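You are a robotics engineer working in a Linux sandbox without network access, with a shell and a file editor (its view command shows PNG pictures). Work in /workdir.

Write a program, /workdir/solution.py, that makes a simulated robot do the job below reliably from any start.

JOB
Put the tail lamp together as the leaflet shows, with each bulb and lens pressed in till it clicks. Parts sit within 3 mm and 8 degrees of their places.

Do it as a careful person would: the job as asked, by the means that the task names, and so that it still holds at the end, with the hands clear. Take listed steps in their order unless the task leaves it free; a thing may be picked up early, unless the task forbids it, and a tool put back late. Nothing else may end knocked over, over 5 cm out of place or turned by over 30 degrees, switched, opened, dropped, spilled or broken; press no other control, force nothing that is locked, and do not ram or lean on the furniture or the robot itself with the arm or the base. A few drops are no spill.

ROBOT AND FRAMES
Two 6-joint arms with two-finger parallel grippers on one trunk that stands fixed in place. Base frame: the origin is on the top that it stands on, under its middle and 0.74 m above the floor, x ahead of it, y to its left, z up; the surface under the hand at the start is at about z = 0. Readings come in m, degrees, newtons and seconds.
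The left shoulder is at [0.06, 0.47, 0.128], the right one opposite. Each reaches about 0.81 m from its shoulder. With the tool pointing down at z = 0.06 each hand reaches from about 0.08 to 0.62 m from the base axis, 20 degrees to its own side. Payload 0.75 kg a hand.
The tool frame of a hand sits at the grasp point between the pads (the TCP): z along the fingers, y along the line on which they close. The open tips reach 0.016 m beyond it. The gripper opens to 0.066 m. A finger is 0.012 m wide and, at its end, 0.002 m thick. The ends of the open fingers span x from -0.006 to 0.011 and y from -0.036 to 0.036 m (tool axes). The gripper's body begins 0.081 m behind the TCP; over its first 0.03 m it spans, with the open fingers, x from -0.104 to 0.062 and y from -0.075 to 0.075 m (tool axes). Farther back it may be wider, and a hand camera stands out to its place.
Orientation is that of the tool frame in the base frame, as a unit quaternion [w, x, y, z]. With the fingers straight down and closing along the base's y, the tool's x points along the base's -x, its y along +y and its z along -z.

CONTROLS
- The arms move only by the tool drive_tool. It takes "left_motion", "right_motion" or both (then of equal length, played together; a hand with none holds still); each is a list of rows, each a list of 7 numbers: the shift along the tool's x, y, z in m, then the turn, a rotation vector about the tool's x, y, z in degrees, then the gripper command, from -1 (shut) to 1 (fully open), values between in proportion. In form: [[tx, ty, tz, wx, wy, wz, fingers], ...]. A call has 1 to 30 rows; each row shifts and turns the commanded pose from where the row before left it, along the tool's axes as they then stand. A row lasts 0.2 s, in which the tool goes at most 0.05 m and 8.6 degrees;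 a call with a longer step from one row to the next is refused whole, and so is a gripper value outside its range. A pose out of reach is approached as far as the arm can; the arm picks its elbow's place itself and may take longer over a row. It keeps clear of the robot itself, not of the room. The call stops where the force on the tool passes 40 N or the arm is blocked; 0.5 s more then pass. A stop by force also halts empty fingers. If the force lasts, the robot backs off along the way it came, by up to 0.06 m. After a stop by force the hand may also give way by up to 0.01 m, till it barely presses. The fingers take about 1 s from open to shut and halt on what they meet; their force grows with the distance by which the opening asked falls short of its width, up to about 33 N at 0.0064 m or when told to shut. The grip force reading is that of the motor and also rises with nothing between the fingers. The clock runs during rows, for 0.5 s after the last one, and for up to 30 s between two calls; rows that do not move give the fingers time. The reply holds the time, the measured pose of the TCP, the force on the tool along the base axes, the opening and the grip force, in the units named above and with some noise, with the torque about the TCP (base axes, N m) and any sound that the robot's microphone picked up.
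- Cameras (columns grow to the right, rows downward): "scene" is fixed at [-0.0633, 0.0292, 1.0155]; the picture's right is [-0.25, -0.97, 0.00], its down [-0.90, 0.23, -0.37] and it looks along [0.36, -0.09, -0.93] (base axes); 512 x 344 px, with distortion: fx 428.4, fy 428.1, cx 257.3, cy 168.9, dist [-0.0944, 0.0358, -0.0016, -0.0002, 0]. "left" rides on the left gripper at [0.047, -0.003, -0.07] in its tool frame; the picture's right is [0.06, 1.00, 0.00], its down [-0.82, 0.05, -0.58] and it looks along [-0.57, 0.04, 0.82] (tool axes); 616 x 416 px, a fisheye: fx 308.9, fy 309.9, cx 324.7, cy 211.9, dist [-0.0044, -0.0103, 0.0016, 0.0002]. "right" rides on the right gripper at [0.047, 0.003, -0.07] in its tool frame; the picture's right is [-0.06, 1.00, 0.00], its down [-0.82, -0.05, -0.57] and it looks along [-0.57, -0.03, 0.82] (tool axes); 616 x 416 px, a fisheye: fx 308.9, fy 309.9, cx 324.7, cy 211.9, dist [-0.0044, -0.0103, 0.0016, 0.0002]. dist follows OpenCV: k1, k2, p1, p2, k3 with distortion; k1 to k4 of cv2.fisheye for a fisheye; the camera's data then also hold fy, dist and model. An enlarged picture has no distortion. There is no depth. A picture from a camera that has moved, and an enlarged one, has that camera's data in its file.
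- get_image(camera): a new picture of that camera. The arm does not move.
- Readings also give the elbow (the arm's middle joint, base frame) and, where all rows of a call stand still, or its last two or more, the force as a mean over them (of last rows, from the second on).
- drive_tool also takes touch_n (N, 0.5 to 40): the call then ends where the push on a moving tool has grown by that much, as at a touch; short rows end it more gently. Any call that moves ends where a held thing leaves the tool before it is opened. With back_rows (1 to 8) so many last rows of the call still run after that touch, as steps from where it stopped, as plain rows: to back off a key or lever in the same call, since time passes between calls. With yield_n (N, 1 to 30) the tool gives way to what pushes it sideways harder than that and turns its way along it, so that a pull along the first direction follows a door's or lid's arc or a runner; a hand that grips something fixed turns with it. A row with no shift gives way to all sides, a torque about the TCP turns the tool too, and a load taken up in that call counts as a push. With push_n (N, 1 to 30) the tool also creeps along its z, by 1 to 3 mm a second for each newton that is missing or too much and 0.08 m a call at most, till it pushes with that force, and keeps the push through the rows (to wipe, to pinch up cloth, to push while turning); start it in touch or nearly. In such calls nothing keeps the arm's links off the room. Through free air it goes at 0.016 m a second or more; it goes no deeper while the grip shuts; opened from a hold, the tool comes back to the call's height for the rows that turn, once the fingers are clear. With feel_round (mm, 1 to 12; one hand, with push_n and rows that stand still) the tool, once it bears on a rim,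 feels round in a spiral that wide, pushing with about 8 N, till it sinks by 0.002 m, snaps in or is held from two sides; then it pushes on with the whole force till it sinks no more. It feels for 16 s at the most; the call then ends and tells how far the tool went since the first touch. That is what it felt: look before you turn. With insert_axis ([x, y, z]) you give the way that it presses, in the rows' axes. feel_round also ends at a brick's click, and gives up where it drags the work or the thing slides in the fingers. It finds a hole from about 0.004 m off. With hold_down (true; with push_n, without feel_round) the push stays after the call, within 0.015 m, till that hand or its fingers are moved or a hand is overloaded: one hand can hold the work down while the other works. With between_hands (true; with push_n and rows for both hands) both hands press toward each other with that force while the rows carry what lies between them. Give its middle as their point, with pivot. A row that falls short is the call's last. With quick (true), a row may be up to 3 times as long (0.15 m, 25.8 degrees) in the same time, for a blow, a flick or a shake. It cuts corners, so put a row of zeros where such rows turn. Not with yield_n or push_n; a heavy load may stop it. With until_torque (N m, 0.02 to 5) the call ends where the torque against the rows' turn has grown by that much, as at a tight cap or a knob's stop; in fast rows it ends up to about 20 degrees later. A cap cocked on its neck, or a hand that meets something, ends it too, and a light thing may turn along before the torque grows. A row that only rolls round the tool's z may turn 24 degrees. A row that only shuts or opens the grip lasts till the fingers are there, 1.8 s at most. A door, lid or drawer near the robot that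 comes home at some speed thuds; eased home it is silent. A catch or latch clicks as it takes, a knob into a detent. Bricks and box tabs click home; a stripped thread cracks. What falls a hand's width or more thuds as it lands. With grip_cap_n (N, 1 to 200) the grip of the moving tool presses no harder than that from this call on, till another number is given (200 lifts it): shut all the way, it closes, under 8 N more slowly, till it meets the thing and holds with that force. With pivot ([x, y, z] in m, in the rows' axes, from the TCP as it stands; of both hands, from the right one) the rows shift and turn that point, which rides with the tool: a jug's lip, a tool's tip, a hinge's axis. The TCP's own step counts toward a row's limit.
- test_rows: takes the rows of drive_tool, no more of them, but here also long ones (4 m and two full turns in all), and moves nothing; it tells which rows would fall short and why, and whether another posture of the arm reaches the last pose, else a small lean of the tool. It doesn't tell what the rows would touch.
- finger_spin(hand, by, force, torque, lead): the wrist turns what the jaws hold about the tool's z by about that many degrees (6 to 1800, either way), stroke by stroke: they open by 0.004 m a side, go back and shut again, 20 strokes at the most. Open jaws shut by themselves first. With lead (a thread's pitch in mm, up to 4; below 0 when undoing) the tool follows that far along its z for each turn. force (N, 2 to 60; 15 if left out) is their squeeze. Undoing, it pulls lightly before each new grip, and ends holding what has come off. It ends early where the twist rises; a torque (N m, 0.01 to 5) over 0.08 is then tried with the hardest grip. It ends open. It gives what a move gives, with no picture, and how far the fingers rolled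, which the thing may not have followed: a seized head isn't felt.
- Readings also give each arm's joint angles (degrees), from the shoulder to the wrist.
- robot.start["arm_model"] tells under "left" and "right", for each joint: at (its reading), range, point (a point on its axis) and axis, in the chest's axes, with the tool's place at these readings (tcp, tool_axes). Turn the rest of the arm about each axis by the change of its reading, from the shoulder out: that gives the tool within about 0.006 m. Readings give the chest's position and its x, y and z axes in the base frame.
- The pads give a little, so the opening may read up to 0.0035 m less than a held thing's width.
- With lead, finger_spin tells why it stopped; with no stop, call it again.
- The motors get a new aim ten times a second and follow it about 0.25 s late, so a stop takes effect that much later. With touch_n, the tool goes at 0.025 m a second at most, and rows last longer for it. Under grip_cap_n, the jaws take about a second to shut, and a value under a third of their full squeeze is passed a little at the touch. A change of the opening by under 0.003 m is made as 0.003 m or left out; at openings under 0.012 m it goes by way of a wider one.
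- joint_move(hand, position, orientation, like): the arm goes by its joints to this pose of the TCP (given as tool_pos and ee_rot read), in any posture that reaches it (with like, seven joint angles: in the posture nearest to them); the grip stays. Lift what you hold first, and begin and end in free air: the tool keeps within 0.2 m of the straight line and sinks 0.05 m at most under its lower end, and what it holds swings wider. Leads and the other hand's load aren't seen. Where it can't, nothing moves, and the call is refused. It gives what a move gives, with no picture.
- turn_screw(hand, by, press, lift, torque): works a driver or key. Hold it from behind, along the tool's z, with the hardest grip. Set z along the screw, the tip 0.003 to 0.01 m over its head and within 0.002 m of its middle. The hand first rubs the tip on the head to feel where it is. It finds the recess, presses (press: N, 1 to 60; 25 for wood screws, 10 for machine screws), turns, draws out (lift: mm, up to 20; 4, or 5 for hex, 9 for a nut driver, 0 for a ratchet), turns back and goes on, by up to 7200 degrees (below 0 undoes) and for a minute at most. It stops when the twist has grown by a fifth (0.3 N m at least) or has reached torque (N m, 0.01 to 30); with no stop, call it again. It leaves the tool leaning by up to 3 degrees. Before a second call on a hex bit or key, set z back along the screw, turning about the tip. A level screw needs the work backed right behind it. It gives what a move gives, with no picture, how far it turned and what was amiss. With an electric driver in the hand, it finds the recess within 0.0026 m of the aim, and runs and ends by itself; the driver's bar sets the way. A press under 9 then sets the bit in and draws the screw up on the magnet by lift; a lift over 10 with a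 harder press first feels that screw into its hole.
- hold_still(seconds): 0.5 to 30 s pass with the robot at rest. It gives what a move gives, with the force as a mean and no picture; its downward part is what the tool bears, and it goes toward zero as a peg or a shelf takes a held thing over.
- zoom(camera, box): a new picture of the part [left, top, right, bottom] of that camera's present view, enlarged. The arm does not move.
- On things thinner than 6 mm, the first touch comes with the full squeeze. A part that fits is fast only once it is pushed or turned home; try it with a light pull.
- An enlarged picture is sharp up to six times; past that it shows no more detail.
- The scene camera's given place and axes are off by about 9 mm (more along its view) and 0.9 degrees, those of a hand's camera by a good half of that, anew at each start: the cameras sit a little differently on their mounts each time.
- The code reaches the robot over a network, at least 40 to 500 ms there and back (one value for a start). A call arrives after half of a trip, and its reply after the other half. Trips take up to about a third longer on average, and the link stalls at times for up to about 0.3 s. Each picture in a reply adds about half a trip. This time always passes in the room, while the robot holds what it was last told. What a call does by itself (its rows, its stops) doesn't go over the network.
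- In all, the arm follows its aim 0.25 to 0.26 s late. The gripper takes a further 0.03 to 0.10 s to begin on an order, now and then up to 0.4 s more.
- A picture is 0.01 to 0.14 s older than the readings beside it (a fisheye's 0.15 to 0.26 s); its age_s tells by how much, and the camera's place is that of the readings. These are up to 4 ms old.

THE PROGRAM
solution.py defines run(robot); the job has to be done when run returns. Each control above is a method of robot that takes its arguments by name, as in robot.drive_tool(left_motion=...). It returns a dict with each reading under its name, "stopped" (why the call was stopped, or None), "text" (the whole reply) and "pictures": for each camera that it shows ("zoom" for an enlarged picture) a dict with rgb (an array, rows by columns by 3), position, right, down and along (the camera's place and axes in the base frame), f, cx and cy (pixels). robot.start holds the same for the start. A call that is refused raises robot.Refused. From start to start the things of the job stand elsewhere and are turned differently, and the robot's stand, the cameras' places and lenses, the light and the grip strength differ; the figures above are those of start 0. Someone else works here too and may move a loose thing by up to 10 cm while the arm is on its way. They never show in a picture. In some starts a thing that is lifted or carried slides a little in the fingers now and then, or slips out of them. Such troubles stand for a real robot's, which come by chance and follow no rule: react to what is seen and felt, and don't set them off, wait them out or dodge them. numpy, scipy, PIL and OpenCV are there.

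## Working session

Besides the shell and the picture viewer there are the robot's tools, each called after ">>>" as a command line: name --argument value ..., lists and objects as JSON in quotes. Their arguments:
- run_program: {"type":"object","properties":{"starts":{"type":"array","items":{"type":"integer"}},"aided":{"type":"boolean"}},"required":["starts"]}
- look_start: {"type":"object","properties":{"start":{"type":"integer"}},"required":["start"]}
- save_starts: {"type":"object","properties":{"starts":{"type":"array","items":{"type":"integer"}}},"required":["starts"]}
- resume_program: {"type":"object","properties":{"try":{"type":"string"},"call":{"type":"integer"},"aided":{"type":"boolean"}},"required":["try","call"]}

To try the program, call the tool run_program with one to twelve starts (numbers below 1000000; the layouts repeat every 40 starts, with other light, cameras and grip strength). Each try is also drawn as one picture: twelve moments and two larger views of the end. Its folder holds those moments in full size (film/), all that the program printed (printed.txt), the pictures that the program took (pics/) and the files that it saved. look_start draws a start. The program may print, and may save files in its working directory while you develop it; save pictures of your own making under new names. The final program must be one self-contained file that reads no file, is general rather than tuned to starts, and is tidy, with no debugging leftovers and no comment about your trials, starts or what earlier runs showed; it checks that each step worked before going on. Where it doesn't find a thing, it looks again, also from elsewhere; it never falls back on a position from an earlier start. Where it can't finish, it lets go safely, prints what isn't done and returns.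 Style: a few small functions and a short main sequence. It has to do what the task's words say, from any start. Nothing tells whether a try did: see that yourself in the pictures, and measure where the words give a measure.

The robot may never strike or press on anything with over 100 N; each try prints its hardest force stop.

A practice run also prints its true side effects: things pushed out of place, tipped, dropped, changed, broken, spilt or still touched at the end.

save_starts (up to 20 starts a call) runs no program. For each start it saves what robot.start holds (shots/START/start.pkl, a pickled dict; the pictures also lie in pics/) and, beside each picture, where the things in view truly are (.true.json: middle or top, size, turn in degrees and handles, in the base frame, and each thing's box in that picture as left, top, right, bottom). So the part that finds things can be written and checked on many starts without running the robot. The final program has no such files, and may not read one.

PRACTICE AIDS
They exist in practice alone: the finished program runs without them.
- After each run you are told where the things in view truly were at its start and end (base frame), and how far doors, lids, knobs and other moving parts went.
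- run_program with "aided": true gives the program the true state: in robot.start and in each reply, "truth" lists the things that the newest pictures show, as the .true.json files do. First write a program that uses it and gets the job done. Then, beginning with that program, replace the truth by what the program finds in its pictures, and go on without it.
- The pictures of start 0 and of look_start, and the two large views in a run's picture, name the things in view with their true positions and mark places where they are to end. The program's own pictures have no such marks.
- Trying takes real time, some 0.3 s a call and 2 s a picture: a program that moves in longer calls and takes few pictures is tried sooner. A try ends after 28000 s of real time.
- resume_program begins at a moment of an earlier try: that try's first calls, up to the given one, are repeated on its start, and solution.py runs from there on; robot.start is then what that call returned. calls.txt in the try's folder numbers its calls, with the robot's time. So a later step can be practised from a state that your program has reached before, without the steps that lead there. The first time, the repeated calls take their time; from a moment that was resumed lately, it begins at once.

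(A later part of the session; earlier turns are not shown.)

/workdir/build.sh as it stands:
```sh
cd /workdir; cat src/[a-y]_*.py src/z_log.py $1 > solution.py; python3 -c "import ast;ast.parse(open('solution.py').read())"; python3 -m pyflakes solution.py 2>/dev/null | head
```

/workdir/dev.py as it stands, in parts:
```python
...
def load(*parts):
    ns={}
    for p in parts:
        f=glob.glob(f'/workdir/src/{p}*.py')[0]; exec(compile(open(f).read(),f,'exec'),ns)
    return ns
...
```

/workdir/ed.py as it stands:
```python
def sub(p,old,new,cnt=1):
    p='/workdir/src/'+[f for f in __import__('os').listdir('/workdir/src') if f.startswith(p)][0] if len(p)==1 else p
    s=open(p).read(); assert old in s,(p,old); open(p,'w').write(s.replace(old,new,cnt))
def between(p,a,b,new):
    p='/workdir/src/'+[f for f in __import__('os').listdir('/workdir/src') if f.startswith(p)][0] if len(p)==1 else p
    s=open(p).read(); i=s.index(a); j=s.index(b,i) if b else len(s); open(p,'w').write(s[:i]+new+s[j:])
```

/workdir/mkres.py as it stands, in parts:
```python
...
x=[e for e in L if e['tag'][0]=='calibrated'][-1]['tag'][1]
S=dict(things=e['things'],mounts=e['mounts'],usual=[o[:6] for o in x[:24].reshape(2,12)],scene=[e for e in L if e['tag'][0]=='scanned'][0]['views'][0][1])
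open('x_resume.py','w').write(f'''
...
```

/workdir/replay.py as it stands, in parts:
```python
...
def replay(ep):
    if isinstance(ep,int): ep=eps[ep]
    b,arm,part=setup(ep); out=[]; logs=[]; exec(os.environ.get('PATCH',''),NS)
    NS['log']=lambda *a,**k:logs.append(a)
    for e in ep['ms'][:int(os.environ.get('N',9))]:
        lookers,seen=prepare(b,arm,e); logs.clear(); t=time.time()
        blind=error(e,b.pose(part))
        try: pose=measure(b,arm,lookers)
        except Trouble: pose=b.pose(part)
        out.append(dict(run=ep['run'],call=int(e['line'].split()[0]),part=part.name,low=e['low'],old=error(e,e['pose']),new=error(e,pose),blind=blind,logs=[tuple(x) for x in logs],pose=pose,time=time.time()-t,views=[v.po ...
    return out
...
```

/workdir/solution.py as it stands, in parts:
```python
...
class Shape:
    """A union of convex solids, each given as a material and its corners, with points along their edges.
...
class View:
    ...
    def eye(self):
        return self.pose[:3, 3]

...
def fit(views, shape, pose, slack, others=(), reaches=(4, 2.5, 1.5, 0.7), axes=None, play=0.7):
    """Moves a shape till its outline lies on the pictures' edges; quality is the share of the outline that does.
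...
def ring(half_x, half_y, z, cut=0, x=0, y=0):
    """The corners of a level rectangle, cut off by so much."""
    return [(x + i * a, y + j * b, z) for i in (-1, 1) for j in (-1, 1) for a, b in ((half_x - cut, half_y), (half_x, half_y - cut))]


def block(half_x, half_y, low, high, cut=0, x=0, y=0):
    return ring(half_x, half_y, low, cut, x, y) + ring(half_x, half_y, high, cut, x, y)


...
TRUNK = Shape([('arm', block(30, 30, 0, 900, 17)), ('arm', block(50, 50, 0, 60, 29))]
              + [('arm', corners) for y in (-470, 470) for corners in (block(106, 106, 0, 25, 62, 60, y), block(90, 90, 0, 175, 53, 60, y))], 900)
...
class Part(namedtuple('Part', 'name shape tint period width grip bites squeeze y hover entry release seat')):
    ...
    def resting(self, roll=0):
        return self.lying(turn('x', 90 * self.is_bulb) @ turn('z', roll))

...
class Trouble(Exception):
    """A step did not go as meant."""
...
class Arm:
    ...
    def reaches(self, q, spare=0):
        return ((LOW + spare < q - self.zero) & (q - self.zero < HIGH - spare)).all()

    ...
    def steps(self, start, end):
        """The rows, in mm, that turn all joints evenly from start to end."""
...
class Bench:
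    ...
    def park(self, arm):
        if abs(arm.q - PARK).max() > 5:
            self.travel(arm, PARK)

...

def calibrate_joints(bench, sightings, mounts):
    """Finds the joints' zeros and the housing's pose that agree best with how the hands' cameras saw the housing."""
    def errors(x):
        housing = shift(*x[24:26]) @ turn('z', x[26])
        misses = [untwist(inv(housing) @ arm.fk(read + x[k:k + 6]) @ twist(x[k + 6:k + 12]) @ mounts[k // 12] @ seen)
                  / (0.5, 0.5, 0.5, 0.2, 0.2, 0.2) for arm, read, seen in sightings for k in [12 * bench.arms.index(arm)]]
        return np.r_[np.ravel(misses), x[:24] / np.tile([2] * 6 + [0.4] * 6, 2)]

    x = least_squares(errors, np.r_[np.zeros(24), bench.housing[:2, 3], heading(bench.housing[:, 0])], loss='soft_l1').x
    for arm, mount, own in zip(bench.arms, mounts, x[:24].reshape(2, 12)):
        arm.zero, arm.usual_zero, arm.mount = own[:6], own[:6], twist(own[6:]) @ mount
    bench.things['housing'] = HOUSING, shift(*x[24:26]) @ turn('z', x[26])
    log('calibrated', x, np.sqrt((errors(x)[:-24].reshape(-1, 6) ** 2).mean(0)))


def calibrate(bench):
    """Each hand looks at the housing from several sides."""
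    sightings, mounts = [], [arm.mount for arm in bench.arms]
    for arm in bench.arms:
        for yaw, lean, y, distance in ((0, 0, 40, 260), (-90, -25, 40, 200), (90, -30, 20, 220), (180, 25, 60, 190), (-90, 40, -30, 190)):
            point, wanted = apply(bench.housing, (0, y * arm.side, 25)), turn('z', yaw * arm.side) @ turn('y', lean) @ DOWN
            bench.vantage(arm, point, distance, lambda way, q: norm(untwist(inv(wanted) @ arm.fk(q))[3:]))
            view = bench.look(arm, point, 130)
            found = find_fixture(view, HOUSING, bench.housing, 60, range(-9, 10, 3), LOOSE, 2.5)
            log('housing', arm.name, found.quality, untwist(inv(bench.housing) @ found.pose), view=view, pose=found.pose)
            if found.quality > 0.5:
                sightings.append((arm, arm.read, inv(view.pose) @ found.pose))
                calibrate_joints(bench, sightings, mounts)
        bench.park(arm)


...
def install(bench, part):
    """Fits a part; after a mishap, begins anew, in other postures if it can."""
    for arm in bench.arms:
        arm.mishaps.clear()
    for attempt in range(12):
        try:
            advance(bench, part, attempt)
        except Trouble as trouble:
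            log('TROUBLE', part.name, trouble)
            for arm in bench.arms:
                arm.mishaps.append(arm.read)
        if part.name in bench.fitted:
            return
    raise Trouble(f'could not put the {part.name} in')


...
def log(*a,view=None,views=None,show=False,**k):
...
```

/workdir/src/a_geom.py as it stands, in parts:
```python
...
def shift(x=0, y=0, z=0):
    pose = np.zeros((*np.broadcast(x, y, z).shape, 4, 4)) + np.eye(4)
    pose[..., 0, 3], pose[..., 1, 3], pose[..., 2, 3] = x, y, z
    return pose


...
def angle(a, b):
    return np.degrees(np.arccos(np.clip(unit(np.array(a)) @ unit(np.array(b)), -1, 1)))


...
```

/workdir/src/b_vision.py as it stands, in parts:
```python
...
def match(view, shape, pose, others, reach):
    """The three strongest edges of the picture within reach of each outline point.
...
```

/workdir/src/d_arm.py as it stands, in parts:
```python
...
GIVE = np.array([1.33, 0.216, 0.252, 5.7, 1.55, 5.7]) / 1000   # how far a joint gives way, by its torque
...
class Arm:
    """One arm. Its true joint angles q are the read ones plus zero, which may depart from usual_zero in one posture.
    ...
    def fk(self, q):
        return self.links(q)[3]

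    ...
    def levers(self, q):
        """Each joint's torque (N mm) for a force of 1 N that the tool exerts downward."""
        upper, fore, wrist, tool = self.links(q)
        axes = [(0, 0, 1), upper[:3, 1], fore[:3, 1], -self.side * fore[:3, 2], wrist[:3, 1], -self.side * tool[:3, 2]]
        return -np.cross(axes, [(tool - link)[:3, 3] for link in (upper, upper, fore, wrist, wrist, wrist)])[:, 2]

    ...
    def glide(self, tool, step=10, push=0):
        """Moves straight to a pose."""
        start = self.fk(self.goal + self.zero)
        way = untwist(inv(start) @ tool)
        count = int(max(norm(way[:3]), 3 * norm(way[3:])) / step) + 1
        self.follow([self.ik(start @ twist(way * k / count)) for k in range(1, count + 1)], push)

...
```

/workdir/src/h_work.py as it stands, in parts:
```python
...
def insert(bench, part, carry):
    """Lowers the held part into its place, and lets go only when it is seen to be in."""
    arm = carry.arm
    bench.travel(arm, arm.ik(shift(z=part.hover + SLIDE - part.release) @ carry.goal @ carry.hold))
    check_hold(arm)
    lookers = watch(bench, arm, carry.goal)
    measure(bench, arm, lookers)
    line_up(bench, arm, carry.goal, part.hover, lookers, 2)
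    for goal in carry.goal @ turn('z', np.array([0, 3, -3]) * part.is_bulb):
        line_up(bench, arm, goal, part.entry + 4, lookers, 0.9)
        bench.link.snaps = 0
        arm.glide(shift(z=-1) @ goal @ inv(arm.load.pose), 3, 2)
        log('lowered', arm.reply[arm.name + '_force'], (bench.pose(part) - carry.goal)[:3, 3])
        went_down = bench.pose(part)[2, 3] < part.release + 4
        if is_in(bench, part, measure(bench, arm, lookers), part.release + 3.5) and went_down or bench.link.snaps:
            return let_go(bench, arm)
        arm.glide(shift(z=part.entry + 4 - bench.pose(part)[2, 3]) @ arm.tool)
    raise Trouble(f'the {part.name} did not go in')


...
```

View /workdir/v/a.png

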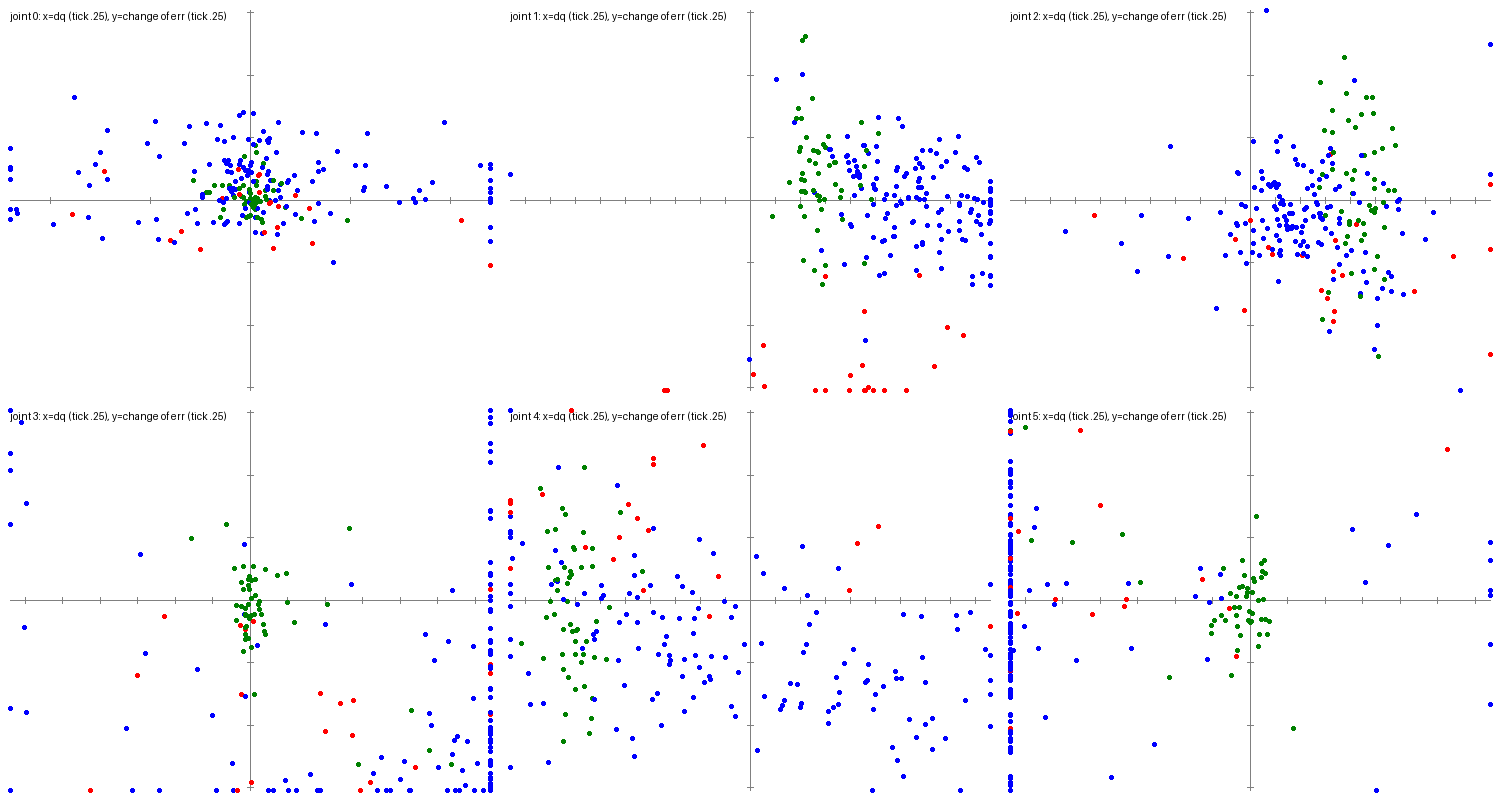

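```bash
cd /workdir; cat > t108.py <<'E'
from mlib import *
np.set_printoptions(precision=2,suppress=True,linewidth=200)
R=pickle.load(open('desc.pkl','rb'))
for r in R:
    a=Arm.__new__(Arm); a.side=1 if r['side']=='left' else -1; q=r['goal']; T=a.fk(q)
    depth={'reflector':22,'stop bulb':32}.get(r['part'],25)
    p=inv(T)@(T@(0,0,9,1)-(0,0,depth,0))
    f=lambda e:((a.fk(q+e)-T)@p)[:3]*(1,a.side,1)
    r['ff']=f(GIVE*2*a.levers(q)); r['drift']=f(r['e1'])-f(r['e0']); r['lean']=angle(T[:3,2],(0,0,-1)); r['bad']=r['down'][2]>2.5
for k in ('reflector','stop bulb','amber','stop lens','indicator'):
    for bad in (0,1):
        S=[r for r in R if k in r['part'] and r['bad']==bad]
        if S: print(k,bad,len(S),'ff',np.mean([r['ff'] for r in S],0),np.std([r['ff'] for r in S],0),'drift',np.mean([r['drift'] for r in S],0),np.std([r['drift'] for r in S],0),'lean',round(np.mean([r['lean'] for r in S])))
for r in R:
    if r['bad'] and 'bulb' in r['part']: print(r['run'][5:],r['part'],'ff',r['ff'],'drift',r['drift'],round(r['lean']),r['d0'],r['d1'],r['dq'])
E
python3 t108.py
```

```text
reflector 0 53 ff [-0.4   1.42 -2.91] [0.34 0.54 0.41] drift [-0.11  0.29 -1.17] [0.5  0.59 1.28] lean 8
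reflector 1 1 ff [-0.43  1.53 -2.92] [0. 0. 0.] drift [ 0.46 -1.35  4.36] [0. 0. 0.] lean 6
stop bulb 0 51 ff [-0.45  2.74 -4.62] [0.88 0.61 0.69] drift [ 0.01  0.57 -1.45] [0.81 0.6  0.97] lean 53
stop bulb 1 15 ff [ 1.39  3.63 -5.24] [1.41 0.67 0.48] drift [ 1.99 -0.41  7.07] [0.92 1.47 1.94] lean 50
amber 0 99 ff [-0.64  2.68 -4.33] [0.98 0.73 1.07] drift [-0.02  0.38 -0.63] [0.63 0.57 0.95] lean 51
amber 1 6 ff [ 1.58  3.07 -6.22] [1.08 1.16 1.98] drift [ 0.99 -0.38  7.73] [1.03 0.48 1.94] lean 47
stop lens 0 47 ff [-0.37  1.54 -3.03] [0.28 0.4  0.48] drift [0.05 0.05 1.61] [0.69 0.59 1.11] lean 8
stop lens 1 1 ff [-0.23  1.65 -3.43] [0. 0. 0.] drift [-0.91 -4.87 15.84] [0. 0. 0.] lean 9
indicator 0 92 ff [-0.47  1.64 -3.07] [0.43 0.81 1.11] drift [-0.08  0.14  1.09] [0.66 0.74 1.04] lean 15
indicator 1 2 ff [-0.5   1.43 -3.04] [0.15 0.28 0.5 ] drift [ 0.23 -1.61  3.3 ] [0.31 0.66 0.08] lean 6
035_start0 stop bulb ff [-0.51  2.27 -3.93] drift [ 0.84 -1.74  4.33] 53 [-1.  1.  1.  1.  1. -1.] [-1.  1.  1.  1.  1. -1.] [-0.44  1.7   0.19  3.04  1.28 -5.62]
035_start26 left amber bulb ff [ 1.45  0.48 -2.28] drift [ 0.06 -0.47  7.95] 35 [-1.  1.  1. -1. -1. -1.] [ 0.34  1.    1.   -0.9  -1.   -1.  ] [ 0.02  1.01  0.83 -0.06 -1.79 -0.32]
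035_start3 stop bulb ff [-1.01  2.51 -5.06] drift [ 3.37 -2.36  8.62] 66 [-1.  1.  1.  1.  1. -1.] [ 1.  1.  1.  1.  1. -1.] [ 1.24  1.84  0.85  9.1   2.42 -6.84]
035_start3 stop bulb ff [-0.06  3.29 -5.11] drift [ 2.38 -3.39 10.61] 49 [-1.  1.  1.  1. -1. -1.] [ 1.  1.  1.  1. -1. -1.] [ 0.53  0.15  2.57  3.22 -3.94 -2.2 ]
035_start35 stop bulb ff [ 2.91  3.31 -5.54] drift [ 2.43 -0.07  6.67] 55 [-1.  1.  1. -1. -1. -1.] [ 0.97  0.55  1.   -1.   -1.   -1.  ] [ 0.07  0.04  1.65 -0.75 -2.08 -0.09]
035_start35 stop bulb ff [ 2.84  3.47 -5.67] drift [2.29 1.3  5.98] 55 [-1.  1.  1. -1. -1. -1.] [-1.  1.  1.  1. -1. -1.] [-0.2   1.13  0.53  0.47 -0.96 -0.84]
035_start35 stop bulb ff [ 2.95  3.02 -5.41] drift [2.1  0.15 8.53] 55 [-1.  1.  1. -1. -1. -1.] [ 0.84  1.    1.   -1.   -1.   -1.  ] [ 0.06  0.65  0.81 -0.57 -1.37 -1.55]
035_start5 stop bulb ff [-0.4   3.37 -4.72] drift [ 0.94 -2.76  9.87] 47 [-1.  1.  1.  1. -1. -1.] [-0.41  1.    1.    1.   -1.   -1.  ] [-0.03  1.15  0.78  1.83 -1.01 -2.62]
035_start5 stop bulb ff [-0.38  3.78 -5.41] drift [0.44 1.03 3.24] 52 [-1.  1.  1.  1. -1. -1.] [-0.98  1.   -1.   -1.    1.    1.  ] [-0.07  2.14 -1.55 -1.06  0.99  1.32]
035_start9 left amber bulb ff [ 0.12  3.33 -5.69] drift [-0.39 -0.7   5.16] 50 [-1.  1.  1.  1. -1. -1.] [-1.  1. -1.  1.  1. -1.] [-0.36  1.97 -0.67  1.1   1.07 -2.78]
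035_start9 left amber bulb ff [ 0.24  3.49 -5.87] drift [ 0.35 -0.46  5.27] 50 [-1.  1.  1.  1. -1. -1.] [ 1.  1.  1.  1. -1. -1.] [ 0.07  1.15  0.83  1.67 -1.21 -2.38]
036_start15 right amber bulb ff [ 2.5   3.7  -7.78] drift [ 2.44 -0.36  8.46] 48 [-1.  1.  1.  1. -1. -1.] [ 1. -1.  1.  1. -1. -1.] [ 0.15 -0.83  4.05  0.8  -3.43 -1.54]
036_start15 right amber bulb ff [ 2.35  3.7  -7.69] drift [ 1.64 -0.91  8.98] 48 [-1.  1.  1.  1. -1. -1.] [-0.39  1.    1.    1.   -1.   -1.  ] [-0.03  0.76  1.07  0.69 -1.07 -1.66]
036_start15 right amber bulb ff [ 2.82  3.69 -7.99] drift [ 1.84  0.6  10.54] 48 [-1.  1.  1.  1. -1. -1.] [ 1. -1.  1.  1. -1. -1.] [ 0.11 -0.86  4.25  0.74 -3.37 -1.76]
036_start29 stop bulb ff [ 1.43  4.2  -5.14] drift [1.75 0.68 7.64] 42 [-1.  1.  1.  1. -1. -1.] [ 1.    1.    1.   -0.81 -1.   -1.  ] [ 0.16  1.14  0.23 -0.06 -0.97 -0.82]
036_start29 stop bulb ff [ 1.58  4.26 -5.23] drift [ 2.82 -0.99  7.86] 42 [-1.  1.  1.  1. -1. -1.] [ 0.52  1.    0.03 -0.39 -1.   -1.  ] [ 0.04  1.34  0.   -0.03 -0.4  -1.3 ]
037_start1028 stop bulb ff [ 1.9   4.62 -5.95] drift [1.93 1.54 8.35] 46 [-1.  1.  1.  1. -1. -1.] [ 0.68  1.   -0.79 -1.   -1.   -1.  ] [ 0.05  1.23 -0.06 -0.09 -0.46 -1.13]
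037_start1028 stop bulb ff [ 1.68  4.68 -5.99] drift [0.26 0.45 5.1 ] 46 [-1.  1.  1.  1. -1. -1.] [ 0.31  1.    1.    1.   -1.   -1.  ] [ 0.02  0.14  2.04  0.5  -2.5  -1.05]
043_start27 stop bulb ff [ 2.65  3.85 -5.12] drift [3.01 0.17 6.63] 49 [-1.  1.  1.  1. -1. -1.] [-1.  1.  1.  1. -1. -1.] [-0.12  0.99  0.85  0.61 -1.31 -1.  ]
043_start27 stop bulb ff [ 2.51  3.94 -5.16] drift [2.46 0.3  6.17] 49 [-1.  1.  1.  1. -1. -1.] [ 0.72  1.   -1.    0.11 -1.   -1.  ] [ 0.05  1.56 -0.14  0.01 -0.31 -1.87]
043_start27 stop bulb ff [ 2.74  3.8  -5.21] drift [ 2.79 -0.45  6.39] 51 [-1.  1.  1.  1. -1. -1.] [-1.  1.  1.  1. -1. -1.] [-0.17  1.18  0.72  0.69 -1.13 -1.73]
```

```bash
cd /workdir; python3 - <<'E'
from ed import *
sub('h',"""        arm.glide(shift(z=-1) @ goal @ inv(arm.load.pose), 3, 2)
""","""        for depth, push in ((part.release - part.entry + 3, 0), (1, 2)):
            arm.glide(shift(z=-depth) @ goal @ inv(arm.load.pose), 3, push)
""")
sub('h','''"""Lowers the held part into its place, and lets go only when it is seen to be in."""''','''"""Lowers the held part into its place, and lets go only when it is seen to be in.

    It pushes only once the part has entered, for in free air a push bends the arm aside.
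    """''')
E
sed -i "s/scene=\[e for e in L if e\['tag'\]\[0\]=='scanned'\]/scene=[e for e in entries(os.environ.get('BASE',run)) if e['tag'][0]=='scanned']/" mkres.py
BASE=042_start27 HANDLED=1 python3 mkres.py 043_start27 56 1 2; sh build.sh x_resume.py; sed -n '1p;165,170p' runs/043_start27/calls.txt; wc -l runs/043_start27/calls.txt
```

```text
1 0.8 s joint_move
165 472.1 s drive_tool
166 472.3 s zoom
167 473.3 s zoom
168 476.3 s drive_tool
169 476.5 s zoom
170 486.4 s drive_tool
273 runs/043_start27/calls.txt
```

>>> resume_program --try "043_start27" --call 169 --aided true

```text
start 27: the program ran to its end; ended at 696 s after 91 calls; force stops 0; side effects: none; picture: runs/044_start27/film.png
truly, at the start (base frame, m): lamp reflector middle [0.188, 0.366, 0.013], turned -164.0 degrees; stop bulb middle [-0.059, 0.154, 0.013], turned 116.0 degrees; amber bulb middle [0.095, 0.054, 0.008], turned -27.0 degrees; amber bulb middle [0.217, 0.304, 0.008], turned 2.0 degrees; stop lens middle [0.246, -0.238, 0.023], turned 178.0 degrees; indicator lens middle [0.271, 0.039, 0.02], turned -177.0 degrees; indicator lens middle [0.26, -0.11, 0.02], turned -14.0 degrees; leaflet middle [0.424, 0.03, 0.133], turned -90.0 degrees
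truly, at the end (base frame, m): lamp reflector middle [0.165, 0.03, 0.033], turned -90.0 degrees; stop bulb middle [0.165, 0.03, 0.043], turned 90.0 degrees; amber bulb middle [0.095, 0.054, 0.008], turned -27.0 degrees; amber bulb middle [0.217, 0.304, 0.008], turned 2.0 degrees; stop lens middle [0.246, -0.238, 0.023], turned 178.0 degrees; indicator lens middle [0.271, 0.039, 0.02], turned -177.0 degrees; indicator lens middle [0.26, -0.11, 0.02], turned -14.0 degrees
```

```bash
cd /workdir; grep -v -E "trued|knocked|spot" runs/044_start27/log.txt | cut -c1-220 | head -50
```

```text
5 480s calibrated [ -0.6  -0.2  -0.2   3.   -1.8  -0.9   1.3   0.2   0.2   0.    0.1   0.   -1.2  -0.1   0.3  -0.1   1.1  -0.7   1.1  -0.2   0.1  -0.    0.1  -0.  171.4  26.2  -0.7]
13 491s examined stop bulb 0.76 0 [164.5 227.7  14.1] [ 0.9 -0.3  0. ] TRUE [158. 231.  13.] -132.0 90 [-0.003, 0.03]
13 491s plan stop bulb left False 24.66 26 1 0 [236.5 226.5  13.6]
16 508s pregrasp stop bulb 0.81 0.76 [-0.1 -0.4  0.2 -0.5 -0.6 -0.8]
21 520s gripped stop bulb 24.1 18.0 [-0.  -0.8  0.2  0.1 -0.1 -0.1]
40 558s examined stop bulb 0.78 0 [250.  247.5  13.4] [ 1.  -0.3  0. ] TRUE [243. 251.  13.] -35.0 90 [-0.003, 0.029]
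40 558s plan stop bulb left True 17.6 26 55 35 [171.4  26.2  25. ]
43 570s pregrasp stop bulb 0.74 0.75 [ 0.4  0.5  0.5 -0.3 -0.2 -0.2]
47 580s gripped stop bulb 24.1 18.9 [-0.7  0.4 -0.7 -0.1 -0.  -0.3]
54 598s measured stop bulb 0.89 [ 0.2  0.2 -4.5  0.1 -0.1  1.2] [-0.5  1.4 70.6 -0.1 -0.1  0.8] TRUE [165.  31.  94.] 91.0 1 [0.07, 0.117]
57 612s measured stop bulb 0.88 [-0.   0.   0.4 -0.1  0.1  0.3] [ 0.2  0.2 57.4  0.2  0.5  0.3] TRUE [166.  30.  80.] 90.0 1 [0.057, 0.104]
63 626s measured stop bulb 0.86 [-0.2  0.7 -0.2  0.4  0.3 -0.1] [ 0.   1.1 34.8  0.7  0.3 -0.2] TRUE [165.  30.  58.] 90.0 1 [0.035, 0.081]
69 640s measured stop bulb 0.9 [ 0.  -0.3  0.   0.  -0.  -0. ] [ 0.2 -1.9 36.6 -0.1 -0.1  0.2] TRUE [165.  28.  60.] 90.0 0 [0.037, 0.083]
72 647s measured stop bulb 0.89 [-0.1 -0.1  0.  -0.1  0.1  0.3] [ 0.3 -0.8 35.2 -0.2  0.2  0.1] TRUE [165.  29.  58.] 90.0 0 [0.035, 0.081]
74 655s lowered [-0.8, -1.4, -0.2] [ 0.5 -0.3 -3.6]
76 655s measured stop bulb 0.88 [-0.4  0.2  0.   0.1  0.6  0.1] [ 0.1  0.2 21.3  0.5  0.  -0.2] TRUE [165.  30.  44.] 89.0 0 [0.021, 0.067]
81 671s in place stop bulb 0.82 [ 0.1 -0.1  1.7 -0.6 -0.  -0.1] TRUE [165.  30.  44.] 90.0 0 [0.021, 0.067]
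85 684s press 4 [1.1, -3.6, 5.9] [-0.6 -0.9 -0.9] 0
86 685s press 8 [1.8, -5.6, 9.8] [-1.1 -1.5 -0.5] 0
87 687s press 12 [1.0, -5.2, 12.0] [-2.2 -1.4 -0.4] 0
88 688s told drive_tool ['heard: snap']
88 688s press 16 [1.8, -5.8, 17.0] [-2.2 -0.6  0.3] 1
```

```bash
cd /workdir; cat > final.py <<'E'
import glob,re,ast
s=''.join(open(f).read() for f in sorted(glob.glob('/workdir/src/[a-y]_*.py')))
s=''.join(l for l in s.splitlines(True) if not re.match(r'\s*(log\(|robot = Spy)',l))
s=s.replace('except Trouble as trouble:\n            for arm','except Trouble:\n            for arm')
ast.parse(s); assert 'log(' not in s and 'Spy' not in s
open('/workdir/solution.py','w').write(s.rstrip()+'\n')
print(len(s.splitlines()),'lines; longest',max(map(len,s.splitlines())))
E
python3 final.py; python3 -m pyflakes solution.py; cat src/b_vision.py
```

```text
1455 lines; longest 160


# ---------------------------------------------------------------- matching shapes to pictures

# Brightness and warmth (red less blue) of the materials that always look the same.
LOOKS = {'table': (0, 0), 'wood': (0, 1), 'wall': (-1, -0.2), 'floor': (2, 0), 'finger': (-2, 0), 'paper': (2, 0),
         'stand': (-2, 0), 'amber': (0, 3), 'red': (0, 3), 'glass': (1, -0.3), 'wire': (-2, -0.3)}


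class Shape:
    """A union of convex solids, each given as a material and its corners, with points along their edges.

    Solids whose material is 'hollow' are cut out of the others instead, from the outside in.
    """

    def __init__(self, solids, spacing=3):
        self.materials = np.array([material for material, _ in solids])
        self.corners = np.vstack([corners for _, corners in solids]).astype(float)
        self.planes, ends, shares, first = [], [], [], 0
        for _, corners in solids:
            hull = ConvexHull(corners)
            self.planes.append(np.unique(hull.equations.round(5), axis=0))
            for face, side in np.argwhere(hull.neighbors > np.arange(hull.nsimplex)[:, None]):
                if hull.equations[face, :3] @ hull.equations[hull.neighbors[face, side], :3] < 0.999:
                    a, b = np.delete(hull.simplices[face], side) + first
                    count = max(1, round(norm(self.corners[a] - self.corners[b]) / spacing))
                    ends += [(a, b)] * count
                    shares += list((np.arange(count) + 0.5) / count)
            first += len(corners)
        self.ends, self.shares = np.array(ends), np.array(shares)[:, None]
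        self.on_wire = np.array([material == 'wire' for material, corners in solids for _ in corners])[self.ends[:, 0]]
        start, end = self.corners[self.ends.T]
        self.points, self.tangents = start + (end - start) * self.shares, unit(end - start)
        self.middle = (self.corners.min(0) + self.corners.max(0)) / 2
        self.radius = norm(self.corners - self.middle, axis=1).max()

    def distance(self, points):
        """About how far each point is from the shape, whose hollows count as open at the top."""
        solid, hollow = np.inf, -np.inf
        for planes, material in zip(self.planes, self.materials):
            gaps = planes[:, :3] @ points.T + planes[:, 3:]
            if material == 'hollow':
                hollow = np.maximum(hollow, -gaps[planes[:, 2] < 0.99].max(0))
            else:
                solid = np.minimum(solid, gaps.max(0))
        return np.maximum(solid, hollow)


def cast(bodies, eye, rays):
    """The distance and the material that each ray meets first; bodies are pairs of a shape and a pose.

    Glass is met at its far side, so that what lies within it shows.
    """
    depth, material = np.full(len(rays), np.inf), np.full(len(rays), 'table', 'U12')
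    for shape, pose in bodies:
        origin, local = apply(inv(pose), eye), (rays @ pose[:3, :3]).T
        spans = []
        for planes, name in zip(shape.planes, shape.materials):
            slope = planes[:, :3] @ local + 1e-12
            reach = -(planes @ np.r_[origin, 1])[:, None] / slope
            spans.append((np.where(slope < 0, reach, -np.inf).max(0), np.where(slope < 0, np.inf, reach).min(0), name))
        hollows = [span for span in spans if span[2] == 'hollow']
        for near, far, name in spans[:len(spans) - len(hollows)]:
            wall = near
            for enter, leave, _ in hollows:
                wall = np.where((enter < wall) & (wall < leave), leave, wall)
            surface = far if name == 'glass' else wall
            hit = (wall < far) & (far > 0) & (surface < depth)
            depth[hit], material[hit] = surface[hit], np.where(wall > near, 'hollow', name)[hit]
    return depth, material


def given_pose(picture):
    u, _, vt = np.linalg.svd(np.array([picture['right'], picture['down'], picture['along']]).T)
    return frame(u @ vt, np.array(picture['position']) * 1000)


class View:
    """A picture, the pose of its camera, and the bodies of the arms as they stood."""

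    def __init__(self, picture, pose, arms=()):
        self.pose, self.arms, self.rgb = pose, arms, np.asarray(picture['rgb'], np.float32)
        self.focal = np.array([picture['f'], picture.get('fy', picture['f'])])
        self.centre = np.array([picture['cx'], picture['cy']]) - 0.5
        self.fisheye, self.dist = picture.get('model') == 'fisheye', picture.get('dist', np.zeros(5))
        self.size = np.array(self.rgb.shape[1::-1])

    @property
    def eye(self):
        return self.pose[:3, 3]

    def project(self, points):
        local = apply(inv(self.pose), points)
        flat, depth = local[..., :2], local[..., 2:]
        if self.fisheye:
            angle = np.arctan2(norm(flat, axis=-1, keepdims=True), depth)
            flat = unit(flat) * angle * np.polyval([*self.dist[::-1], 1], angle ** 2)
        else:
            k1, k2, p1, p2, k3 = self.dist
            flat = flat / np.maximum(depth, 0.01)
            square = np.minimum((flat ** 2).sum(-1, keepdims=True), 2)
            flat = flat * (np.polyval([k3, k2, k1, 1], square) + 2 * flat @ [[p2], [p1]]) + square * [p2, p1]
        return flat * self.focal + self.centre

    def shows(self, points):
        pixels = self.project(points)
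        return ((pixels > 3) & (pixels < self.size - 4)).all(-1) & (unit(points - self.eye) @ self.pose[:3, 2] > 0.5)

    def scale(self, point):
        """Pixels to the mm at a point, or at each of several."""
        return norm(self.project(point + self.pose[:3, 0]) - self.project(point), axis=-1)

    def tones(self, pixels, blur):
        """Brightness, warmth and a level to measure contrast by, at these pixels."""
        rgb = cv2.GaussianBlur(128 * (self.rgb / 128) ** 1.5, (0, 0), blur)
        rgb = cv2.remap(rgb, pixels.astype(np.float32), None, cv2.INTER_CUBIC, borderMode=cv2.BORDER_REPLICATE)
        grey = rgb.mean(-1)
        return np.stack([grey, 2 * (rgb[..., 0] - rgb[..., 2])], -1), grey + 25


def outline(view, shape, pose, others=()):
    """The edge points that show between two materials: indices, sideways directions and the change of look."""
    points = apply(pose, shape.points)
    index = np.flatnonzero(view.shows(points))
    sight = points[index] - view.eye
    depth = norm(sight, axis=1)
    side = unit(np.cross(sight, shape.tangents[index] @ pose[:3, :3].T))
    (near_a, a), (near_b, b) = (cast([(shape, pose), *others], view.eye, unit(sight + side * s)) for s in (0.1, -0.1))
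    keep = (a != b) & (np.minimum(near_a, near_b) > depth - 1.5)
    look_a, look_b = (np.array([LOOKS.get(m, (np.nan, np.nan)) for m in names[keep]]).reshape(-1, 2) for names in (a, b))
    return index[keep], side[keep], np.nan_to_num(unit(look_a - look_b))


def shares(normals, sizes=1):
    """Weights that add up to 1 and make the edges of each direction count alike."""
    normals = unit(normals) * np.sqrt(sizes)
    return (normals @ inv(normals.T @ normals + np.eye(2)) * normals).sum(1) / 2


Match = namedtuple('Match', 'index pixels normal offset weight size')
Fit = namedtuple('Fit', 'pose quality')


def match(view, shape, pose, others, reach):
    """The three strongest edges of the picture within reach of each outline point.

    Normals are scaled to give mm, and size is how much of the outline's length in the picture a point stands for.
    """
    index, side, change = outline(view, shape, pose, [*view.arms, *others])
    if not len(index):
        return Match(index, side[:, :2], side[:, :2], side, side, side[:, :1])
    points = apply(pose, shape.points[index])
    pixels = view.project(points)
    tangent = view.project(points + shape.tangents[index] @ pose[:3, :3].T * 0.1) - pixels
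    size, normal = norm(tangent, axis=1, keepdims=True), unit(tangent)[:, ::-1] * (1, -1)
    scale = np.average(view.scale(points), weights=size[:, 0])
    normal *= np.sign(((view.project(points + side) - pixels) * normal).sum(1))[:, None]
    step = max(2, reach * scale) / 12
    steps, blur = np.arange(-14, 15) * step, max(0.7, 1.5 * step)
    tones, level = view.tones(pixels[:, None] + normal[:, None] * steps[:, None], blur)
    slope = np.gradient(tones, steps, axis=1) / level.mean(1)[:, None, None] * np.hypot(blur, 1) * 2.5
    edge = np.where(change.any(1)[:, None], (slope * change[:, None]).sum(2), norm(slope, axis=2))
    before, here, after = edge[:, :-2], edge[:, 1:-1], edge[:, 2:]
    peaks = np.where((here >= before) & (here > after) & (here > 0.03), here, 0)
    offset = steps[1:-1] + step * np.clip(0.5 * (before - after) / np.minimum(before - 2 * here + after, -1e-9), -1, 1)
    best = np.arange(len(index))[:, None], np.argsort(-peaks)[:, :3]
    return Match(index, pixels, normal / scale, offset[best] / scale, np.minimum(peaks[best] / 0.15, 1), size / size.mean())


def fit(views, shape, pose, slack, others=(), reaches=(4, 2.5, 1.5, 0.7), axes=None, play=0.7):
    """Moves a shape till its outline lies on the pictures' edges; quality is the share of the outline that does.

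    Slack is how far it may be expected to shift along and turn about the given axes, and play how far the other
    cameras may be off against the first. At each reach, the best of many nearby trials is kept.
    """
    axes = shift(*apply(pose, shape.middle)) if axes is None else axes

    def poses(v):
        moved = axes @ twist(v[:6] * slack) @ inv(axes) @ pose
        return [moved] + [shift(*view.pose[:3, :2] @ off * play) @ moved for view, off in zip(views[1:], v[6:].reshape(-1, 2))]

    def outline_shift(v):
        return np.concatenate([((view.project(apply(seen, shape.points[m.index])) - m.pixels) * m.normal).sum(1)
                               for view, seen, m in zip(views, poses(v), matches)])

    v, random = np.zeros(4 + 2 * len(views)), np.random.default_rng(0)
    for reach in reaches:
        matches = [match(view, shape, seen, others, reach) for view, seen in zip(views, poses(v))]
        offset, weight = np.vstack([m.offset for m in matches]), np.vstack([m.weight for m in matches])
        if len(weight) < 12:
            return Fit(pose, 0)
        trust = np.vstack([m.weight * m.size * min(1, 60 / (1 + len(m.index))) for m in matches]) / (0.4 * reach) ** 2
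        share = np.concatenate([shares(m.normal, m.size) for m in matches]) / len(views)
        prior = np.eye(len(v))
        slope = np.array([outline_shift(v + e) for e in prior * 1e-5]) * 1e5
        trials = random.multivariate_normal(0 * v, inv(slope * share @ slope.T / (0.25 * reach) ** 2 + prior), round(10 * reach ** 2))
        trials[0] = 0
        for width in np.array([0.3, 0.25, 0.2, 0.15, 0.15]) * max(reach, 1.5):
            error = (trials @ slope)[..., None] - offset
            pull = trust / (1 + (error / width) ** 2) ** 2
            trials -= np.linalg.solve(slope * pull.sum(2)[:, None] @ slope.T + prior,
                                      ((pull * error).sum(2) @ slope.T + v + trials)[..., None])[..., 0]
        agreement = (weight / (1 + (((trials @ slope)[..., None] - offset) / width) ** 4)).max(2) @ share
        best = np.argmax(agreement - 0.01 * ((v + trials) ** 2).sum(1))
        v = v + trials[best]
    return Fit(poses(v)[0], float(agreement[best]))


def search(view, shape, poses, span, cell):
    """Slides each of the poses over the table by up to span; gives the best places as Fits, the best first."""
    middle = apply(poses[0], shape.middle)
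    inner, outer = round(span / cell), round(2 * shape.radius / cell)
    axis = np.arange(-inner - outer, inner + outer + 1) * cell
    ground = middle + np.stack(np.broadcast_arrays(axis[:, None], axis, 0), -1)
    tones, level = view.tones(view.project(ground), max(0.7, 0.8 * cell * view.scale(middle)))
    free = np.isinf(cast(view.arms, view.eye, unit(ground - view.eye).reshape(-1, 3))[0]).reshape(level.shape)
    shown = cv2.erode(np.float32(free & view.shows(ground)), np.ones((5, 5)))
    slope = np.stack(np.gradient(tones, axis=(0, 1)), -1) * (3 * shown / level)[..., None, None]

    @cache
    def response(angle, *change):
        across, along = (slope @ turn('z', angle)[:2, k].astype('f') for k in (0, 1))
        edge = across @ np.float32(change) if any(change) else norm(across, axis=2)
        return np.clip((edge - 0.7 * norm(along, axis=2)) / 0.25, -0.4, 1)

    def flattened(points):
        return (view.eye + (points - view.eye) * (middle[2] - view.eye[2]) / (points - view.eye)[:, 2:] - middle)[:, :2]

    scores = np.zeros((len(poses), 2 * inner + 1, 2 * inner + 1), 'f')
    for score, pose in zip(scores, poses):
        index, side, change = outline(view, shape, pose)
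        points = apply(pose, shape.points[index])
        spots = flattened(points)
        normal = (flattened(points + shape.tangents[index] @ pose[:3, :3].T) - spots)[:, ::-1] * (1, -1)
        normal *= np.sign(((flattened(points + side) - spots) * normal).sum(1))[:, None]
        picks = np.searchsorted(np.cumsum(shares(normal * ~shape.on_wire[index, None])), (np.arange(100) + 0.5) / 100)
        for k, count in zip(*np.unique(picks[picks < len(index)], return_counts=True)):
            i, j = np.clip(np.round(spots[k] / cell).astype(int) + outer, 0, 2 * outer)
            window = response(round(heading(normal[k]) / 15) * 15, *change[k].round(1))
            score += window[i:i + len(score), j:j + len(score)] * (count / 100)
    top = 0.99 * scores.max(0) + 0.01 * cv2.GaussianBlur(scores.max(0), (0, 0), 2)
    peaks = np.argwhere((top == cv2.dilate(top, np.ones((int(shape.radius / cell / 2) * 2 + 1,) * 2))) & (top > 0.1))
    found = [Fit(shift(*(p - inner) * cell) @ poses[scores[:, p[0], p[1]].argmax()], top[p[0], p[1]]) for p in peaks]
    return sorted(found, key=lambda f: -f.quality)[:8] or [Fit(poses[0], 0)]
python3.13: No module named pyflakes
```

```bash
cd /workdir; cat > lint.py <<'E'
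import ast,re,collections
s=open('solution.py').read(); t=ast.parse(s)
loads=collections.Counter(n.id for n in ast.walk(t) if isinstance(n,ast.Name) and isinstance(n.ctx,ast.Load))
attrs=collections.Counter(n.attr for n in ast.walk(t) if isinstance(n,ast.Attribute) and isinstance(n.ctx,ast.Load))
for n in ast.walk(t):
    if isinstance(n,(ast.FunctionDef,ast.ClassDef)) and not loads[n.name] and not attrs[n.name] and n.name not in('run','__init__'): print('unused def',n.name)
    if isinstance(n,ast.alias) and not loads[n.asname or n.name]: print('unused import',n.name)
    if isinstance(n,ast.Attribute) and isinstance(n.ctx,ast.Store) and not attrs[n.attr]: print('unused attr',n.attr)
    if isinstance(n,ast.FunctionDef):
        L={x.id for x in ast.walk(n) if isinstance(x,ast.Name) and isinstance(x.ctx,ast.Load)}
        S={x.id for x in ast.walk(n) if isinstance(x,ast.Name) and isinstance(x.ctx,ast.Store)}|{a.arg for a in n.args.args}
        if S-L-{'_','self'}: print('unused local',n.name,S-L-{'_','self'})
for n in t.body:
    if isinstance(n,ast.Assign):
        for x in ast.walk(n):
            if isinstance(x,ast.Name) and isinstance(x.ctx,ast.Store) and not loads[x.id]: print('unused global',x.id)
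print([(k,sum(len(l)>k for l in s.splitlines())) for k in (120,130,140)])
for i,l in enumerate(s.splitlines()):
    if len(l)>132: print(i+1,l)
E
python3 lint.py
```

```text
[(120, 78), (130, 19), (140, 5)]
269         trials = random.multivariate_normal(0 * v, inv(slope * share @ slope.T / (0.25 * reach) ** 2 + prior), round(10 * reach ** 2))
324     return [(x + i * a, y + j * b, z) for i in (-1, 1) for j in (-1, 1) for a, b in ((half_x - cut, half_y), (half_x, half_y - cut))]
359                   (colour, ring(29, half_y, 7, 5.5) + ring(27.7, half_y - 1.3, height - 1.7, 3.4) + ring(26.7, half_y - 2.3, height, 2.9))])
375 RACK = Shape([('wood', block(27.5, 80, 0, 8))] + [('rack', block(9, half, 8, 21, y=y)) for y, half in ((-50, 11), (0, 14), (50, 11))], 4)
376 LEAFLET = Shape([('paper', ring(1, 210, 0, x=-95) + ring(1, 210, 265, x=38)), ('stand', ring(94, 208, 0, x=2) + ring(1, 208, 262, x=40))], 10)
393               + [('arm', corners) for y in (-470, 470) for corners in (block(106, 106, 0, 25, 62, 60, y), block(90, 90, 0, 175, 53, 60, y))], 900)
394 ROOM = [(TRUNK, np.eye(4)), (Shape([('table', block(900, 900, -200, 0)), ('room', block(900, 200, 0, 900, y=-812))], 900), np.eye(4))]
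425         return flat + [shift(z=self.seat)] + [shift(z=26) @ pose for pose in flat or [self.resting()]] + [shift(z=z) @ pose for pose in aslant for z in (4, 24)]
719             via = start + (goal - start) * self.random.uniform(0, 1, 6) + self.random.normal(0, spread) - spread * [0, 0.4, 0.4, 0, 0, 0]
768     return max((fit(views, shape, guess, slack, others, reaches[first:], **options) for guess in guesses for first in (0, 2)[:len(reaches) // 2]),
810         for yaw, lean, y, distance in ((0, 0, 40, 260), (-90, -25, 40, 200), (90, -30, 20, 220), (180, 25, 60, 190), (-90, 40, -30, 190)):
911         bench.vantage(arm, point, 140 + part.shape.radius, lambda way, q: abs(angle(way, sight) - 40) + 30 * abs(way @ length), part.shape.radius)
978     bench.things = {'housing': (HOUSING, seen), 'leaflet': (LEAFLET, leaflet @ shift(-30)), 'wall': (WALL, shift(leaflet[0, 3] + 70))}
1015     askew = np.unique([(side * u, yaw * v, slide * w) for u in steps for v in steps for w in steps[::3] if u * u + v * v <= 1], axis=0)
1300     tilted = part_near([pose, *pinch @ turn('y', (-10, 0, 10)) @ inv(pinch) @ found.pose], (3, 1, 3, 3, 8, 4), (6, 4, 2.5, 1.2, 0.6), pinch)
```

```bash
cd /workdir; cp -r src old/src_044; cp solution.py /tmp/before.py; python3 - <<'E'
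from ed import *
sub('b',"""        trials = random.multivariate_normal(0 * v, inv(slope * share @ slope.T / (0.25 * reach) ** 2 + prior), round(10 * reach ** 2))
""","""        spread = inv(slope * share @ slope.T / (0.25 * reach) ** 2 + prior)
        trials = random.multivariate_normal(0 * v, spread, round(10 * reach ** 2))
""")
sub('c',"for i in (-1, 1) for j in (-1, 1) for a, b in ((half_x - cut","for i in (-1, 1) for j in (-1, 1)\n            for a, b in ((half_x - cut")
sub('c',"height - 1.7, 3.4) + ring(26.7","height - 1.7, 3.4)\n                   + ring(26.7")
sub('c',"block(27.5, 80, 0, 8))] + [('rack'","block(27.5, 80, 0, 8))]\n             + [('rack'")
sub('c',"265, x=38)), ('stand'","265, x=38)),\n                 ('stand'")
sub('c',"for y in (-470, 470) for corners in","for y in (-470, 470)\n                 for corners in")
sub('c',"ROOM = [(TRUNK, np.eye(4)), (Shape([('table', block(900, 900, -200, 0)), ('room', block(900, 200, 0, 900, y=-812))], 900), np.eye(4))]",
"TABLE = Shape([('table', block(900, 900, -200, 0)), ('room', block(900, 200, 0, 900, y=-812))], 900)\nROOM = [(TRUNK, np.eye(4)), (TABLE, np.eye(4))]")
sub('c',"""        return flat + [shift(z=self.seat)] + [shift(z=26) @ pose for pose in flat or [self.resting()]] + [shift(z=z) @ pose for pose in aslant for z in (4, 24)]""",
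"""        on_housing = [shift(z=self.seat)] + [shift(z=26) @ pose for pose in flat or [self.resting()]]
        return flat + on_housing + [shift(z=z) @ pose for pose in aslant for z in (4, 24)]""")
sub('e',"""            via = start + (goal - start) * self.random.uniform(0, 1, 6) + self.random.normal(0, spread) - spread * [0, 0.4, 0.4, 0, 0, 0]
""","""            via = start + (goal - start) * self.random.uniform(0, 1, 6) + spread * self.random.normal((0, -0.4, -0.4, 0, 0, 0))
""")
sub('f',"""    return max((fit(views, shape, guess, slack, others, reaches[first:], **options) for guess in guesses for first in (0, 2)[:len(reaches) // 2]),
               key=lambda f: f.quality)""","""    return max((fit(views, shape, guess, slack, others, reaches[first:], **options)
                for guess in guesses for first in (0, 2)[:len(reaches) // 2]), key=lambda f: f.quality)""")
sub('f',"""    for arm in bench.arms:
        for yaw, lean, y, distance in ((0, 0, 40, 260), (-90, -25, 40, 200), (90, -30, 20, 220), (180, 25, 60, 190), (-90, 40, -30, 190)):
""","""    sides = (0, 0, 40, 260), (-90, -25, 40, 200), (90, -30, 20, 220), (180, 25, 60, 190), (-90, 40, -30, 190)
    for arm in bench.arms:
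        for yaw, lean, y, distance in sides:
""")
sub('f',"""                calibrate_joints(bench, sightings, mounts)
        bench.park(arm)
""","""                calibrate_joints(bench, sightings, mounts)
        bench.park(arm)
        if not any(seer is arm for seer, _, _ in sightings):
            raise Trouble('did not find the housing')
""")
sub('f',"140 + part.shape.radius, lambda way, q: abs(angle(way, sight)","140 + part.shape.radius,\n                      lambda way, q: abs(angle(way, sight)")
sub('f',"leaflet @ shift(-30)), 'wall'","leaflet @ shift(-30)),\n                    'wall'")
sub('g',"askew = np.unique([(side * u, yaw * v, slide * w) for u in steps for v in steps for w in steps[::3] if u * u + v * v <= 1], axis=0)",
"askew = np.unique([(side * u, yaw * v, slide * w) for u, v, w in product(steps, steps, steps[::3]) if u * u + v * v <= 1], axis=0)".replace(" if u * u","\n                       if u * u"))
sub('h',"@ found.pose], (3, 1, 3, 3, 8, 4), (6,","@ found.pose],\n                       (3, 1, 3, 3, 8, 4), (6,")
E
python3 final.py; python3 lint.py; awk 'length>126 {print NR": "$0}' solution.py; grep -n "shift(z=-BACK\|def rolling" solution.py | head -3
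```

```text
1470 lines; longest 132
[(120, 64), (130, 4), (140, 0)]
253:         return [moved] + [shift(*view.pose[:3, :2] @ off * play) @ moved for view, off in zip(views[1:], v[6:].reshape(-1, 2))]
336:     return [(material, corners), (material + ' top', [(x, y, z + d) for x, y, z in corners if z == top for d in (-0.02, 0.02)])]
340:     solids = [('wood', block(49.9, 140, 0.8, 10)), ('wall', block(32, 119.1, 15.6, 19.3)), ('floor', block(26, 113.1, 19, 20.85))]
383:                    ('hollow', ring(9.5, 15.5, 2) + block(19.5, 46, 21, 26.02, 4)), ('hollow', block(6, 11.8, -0.02, 2.02))], 2.5)
392:                                          block(22, 24, -115, -80, x=46), block(6, 8, -82, -64, x=47), block(39, 39, -225, -111))]
469:     """The robot's controls. Keeps both arms' readings fresh, counts the snaps that are heard, and takes a refusal as Trouble."""
526:         roll, tip, spin = heading(rest[:, 2]), heading((rest[2, 2], np.hypot(*rest[:2, 2]))), heading((-rest[2, 0], rest[2, 1]))
677:         return self.things | {arm.load.part.name: (arm.load.part.shape, arm.tool @ arm.load.pose) for arm in self.arms if arm.load}
706:         bodies += [(arm.load.part.shape, shift(z=z) @ arm.fk(q) @ arm.load.pose) for q in path if arm.load for z in (0, -SLIDE / 2)]
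727:             via = start + (goal - start) * self.random.uniform(0, 1, 6) + spread * self.random.normal((0, -0.4, -0.4, 0, 0, 0))
739:         yaw, lean, side, farther = np.array(list(product(range(0, 360, 15), range(-60, 61, 10), (-20, 0, 20), (1, 1.3, 1.7)))).T
842:     found = max(fits, key=lambda f: f.quality - 0.01 * norm(untwist(inv(axes) @ f.pose @ inv(bench.housing) @ axes) / slack) ** 2)
907:     fits = [best_fit(views, part.shape, [found.pose @ turn('z', yaw)], slack, others, (4, 2.5, 1.2, 0.6), play=2) for yaw in yaws]
1015: PAD, BACK = 2.1, 50                                          # the fingertips' middle along the tool's x; the run-up to a grasp
1062:     cost = 10 * (np.maximum(0, 1 - spare / (4, 10, 25, 20, 30, 25)) ** 2).sum(-1) + 20 * (1 + tools[..., 2, 2]) + arm.dread(q[1])
1096:     for index in zip(*np.unravel_index(np.argsort(rough + grip.costs, None)[:min(300, np.isfinite(rough).sum())], rough.shape)):
1119:     """The poses in which a part that lay so may be put down, each with its cost. One that is upside down first goes on its end."""
1136:         away = onward_costs[:, None] + np.array([strain(arm, poses[:, None] @ onward.holds, onward.gap) for arm in bench.arms])
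1143:             rest = min(hopeless[n], away[b, n, h] + crowding(bench, bench.arms[b], part, poses[n] @ onward.holds[h], onward.gap))
1150:     """A carry that only rolls a bulb toward the hand: the flat of the shut fingers lies on it, as far beyond it as they reach."""
1244:     arm.load = Load(part, shift(y=hold[:3, 1] @ (hold - carry.hold)[:3, 3]) @ inv(hold), carry._replace(goal=bench.pose(part)))
1312:         found = unless_beaten(found, part_near(found.pose @ turn('z', (-35, -22, -11, 11, 22, 35)), slack, (2.5, 1.2, 0.6)), 0.03)
1379:     """Presses on top of a part with the fingertips, harder and harder, till it snaps in. The reflector only lies in its place."""
1416:             set_down(bench, min([source._replace(cost=1000), *relays(bench, part, source.goal, grip, costs)], key=lambda c: c.cost))
1060:    q = arm.ik(np.stack([tools @ shift(z=-BACK), tools, shift(z=BACK + SLIDE + 6) @ tools]))
1071:    tools = np.array([tool @ shift(z=-BACK), tool @ shift(z=-BACK / 3), tool, shift(z=BACK / 2) @ tool])
1149:def rolling(bench, part):
```

```bash
cd /workdir; sh build.sh; rm -rf old/src_045; cp -r src old/src_045
```

```text
(no output)
```

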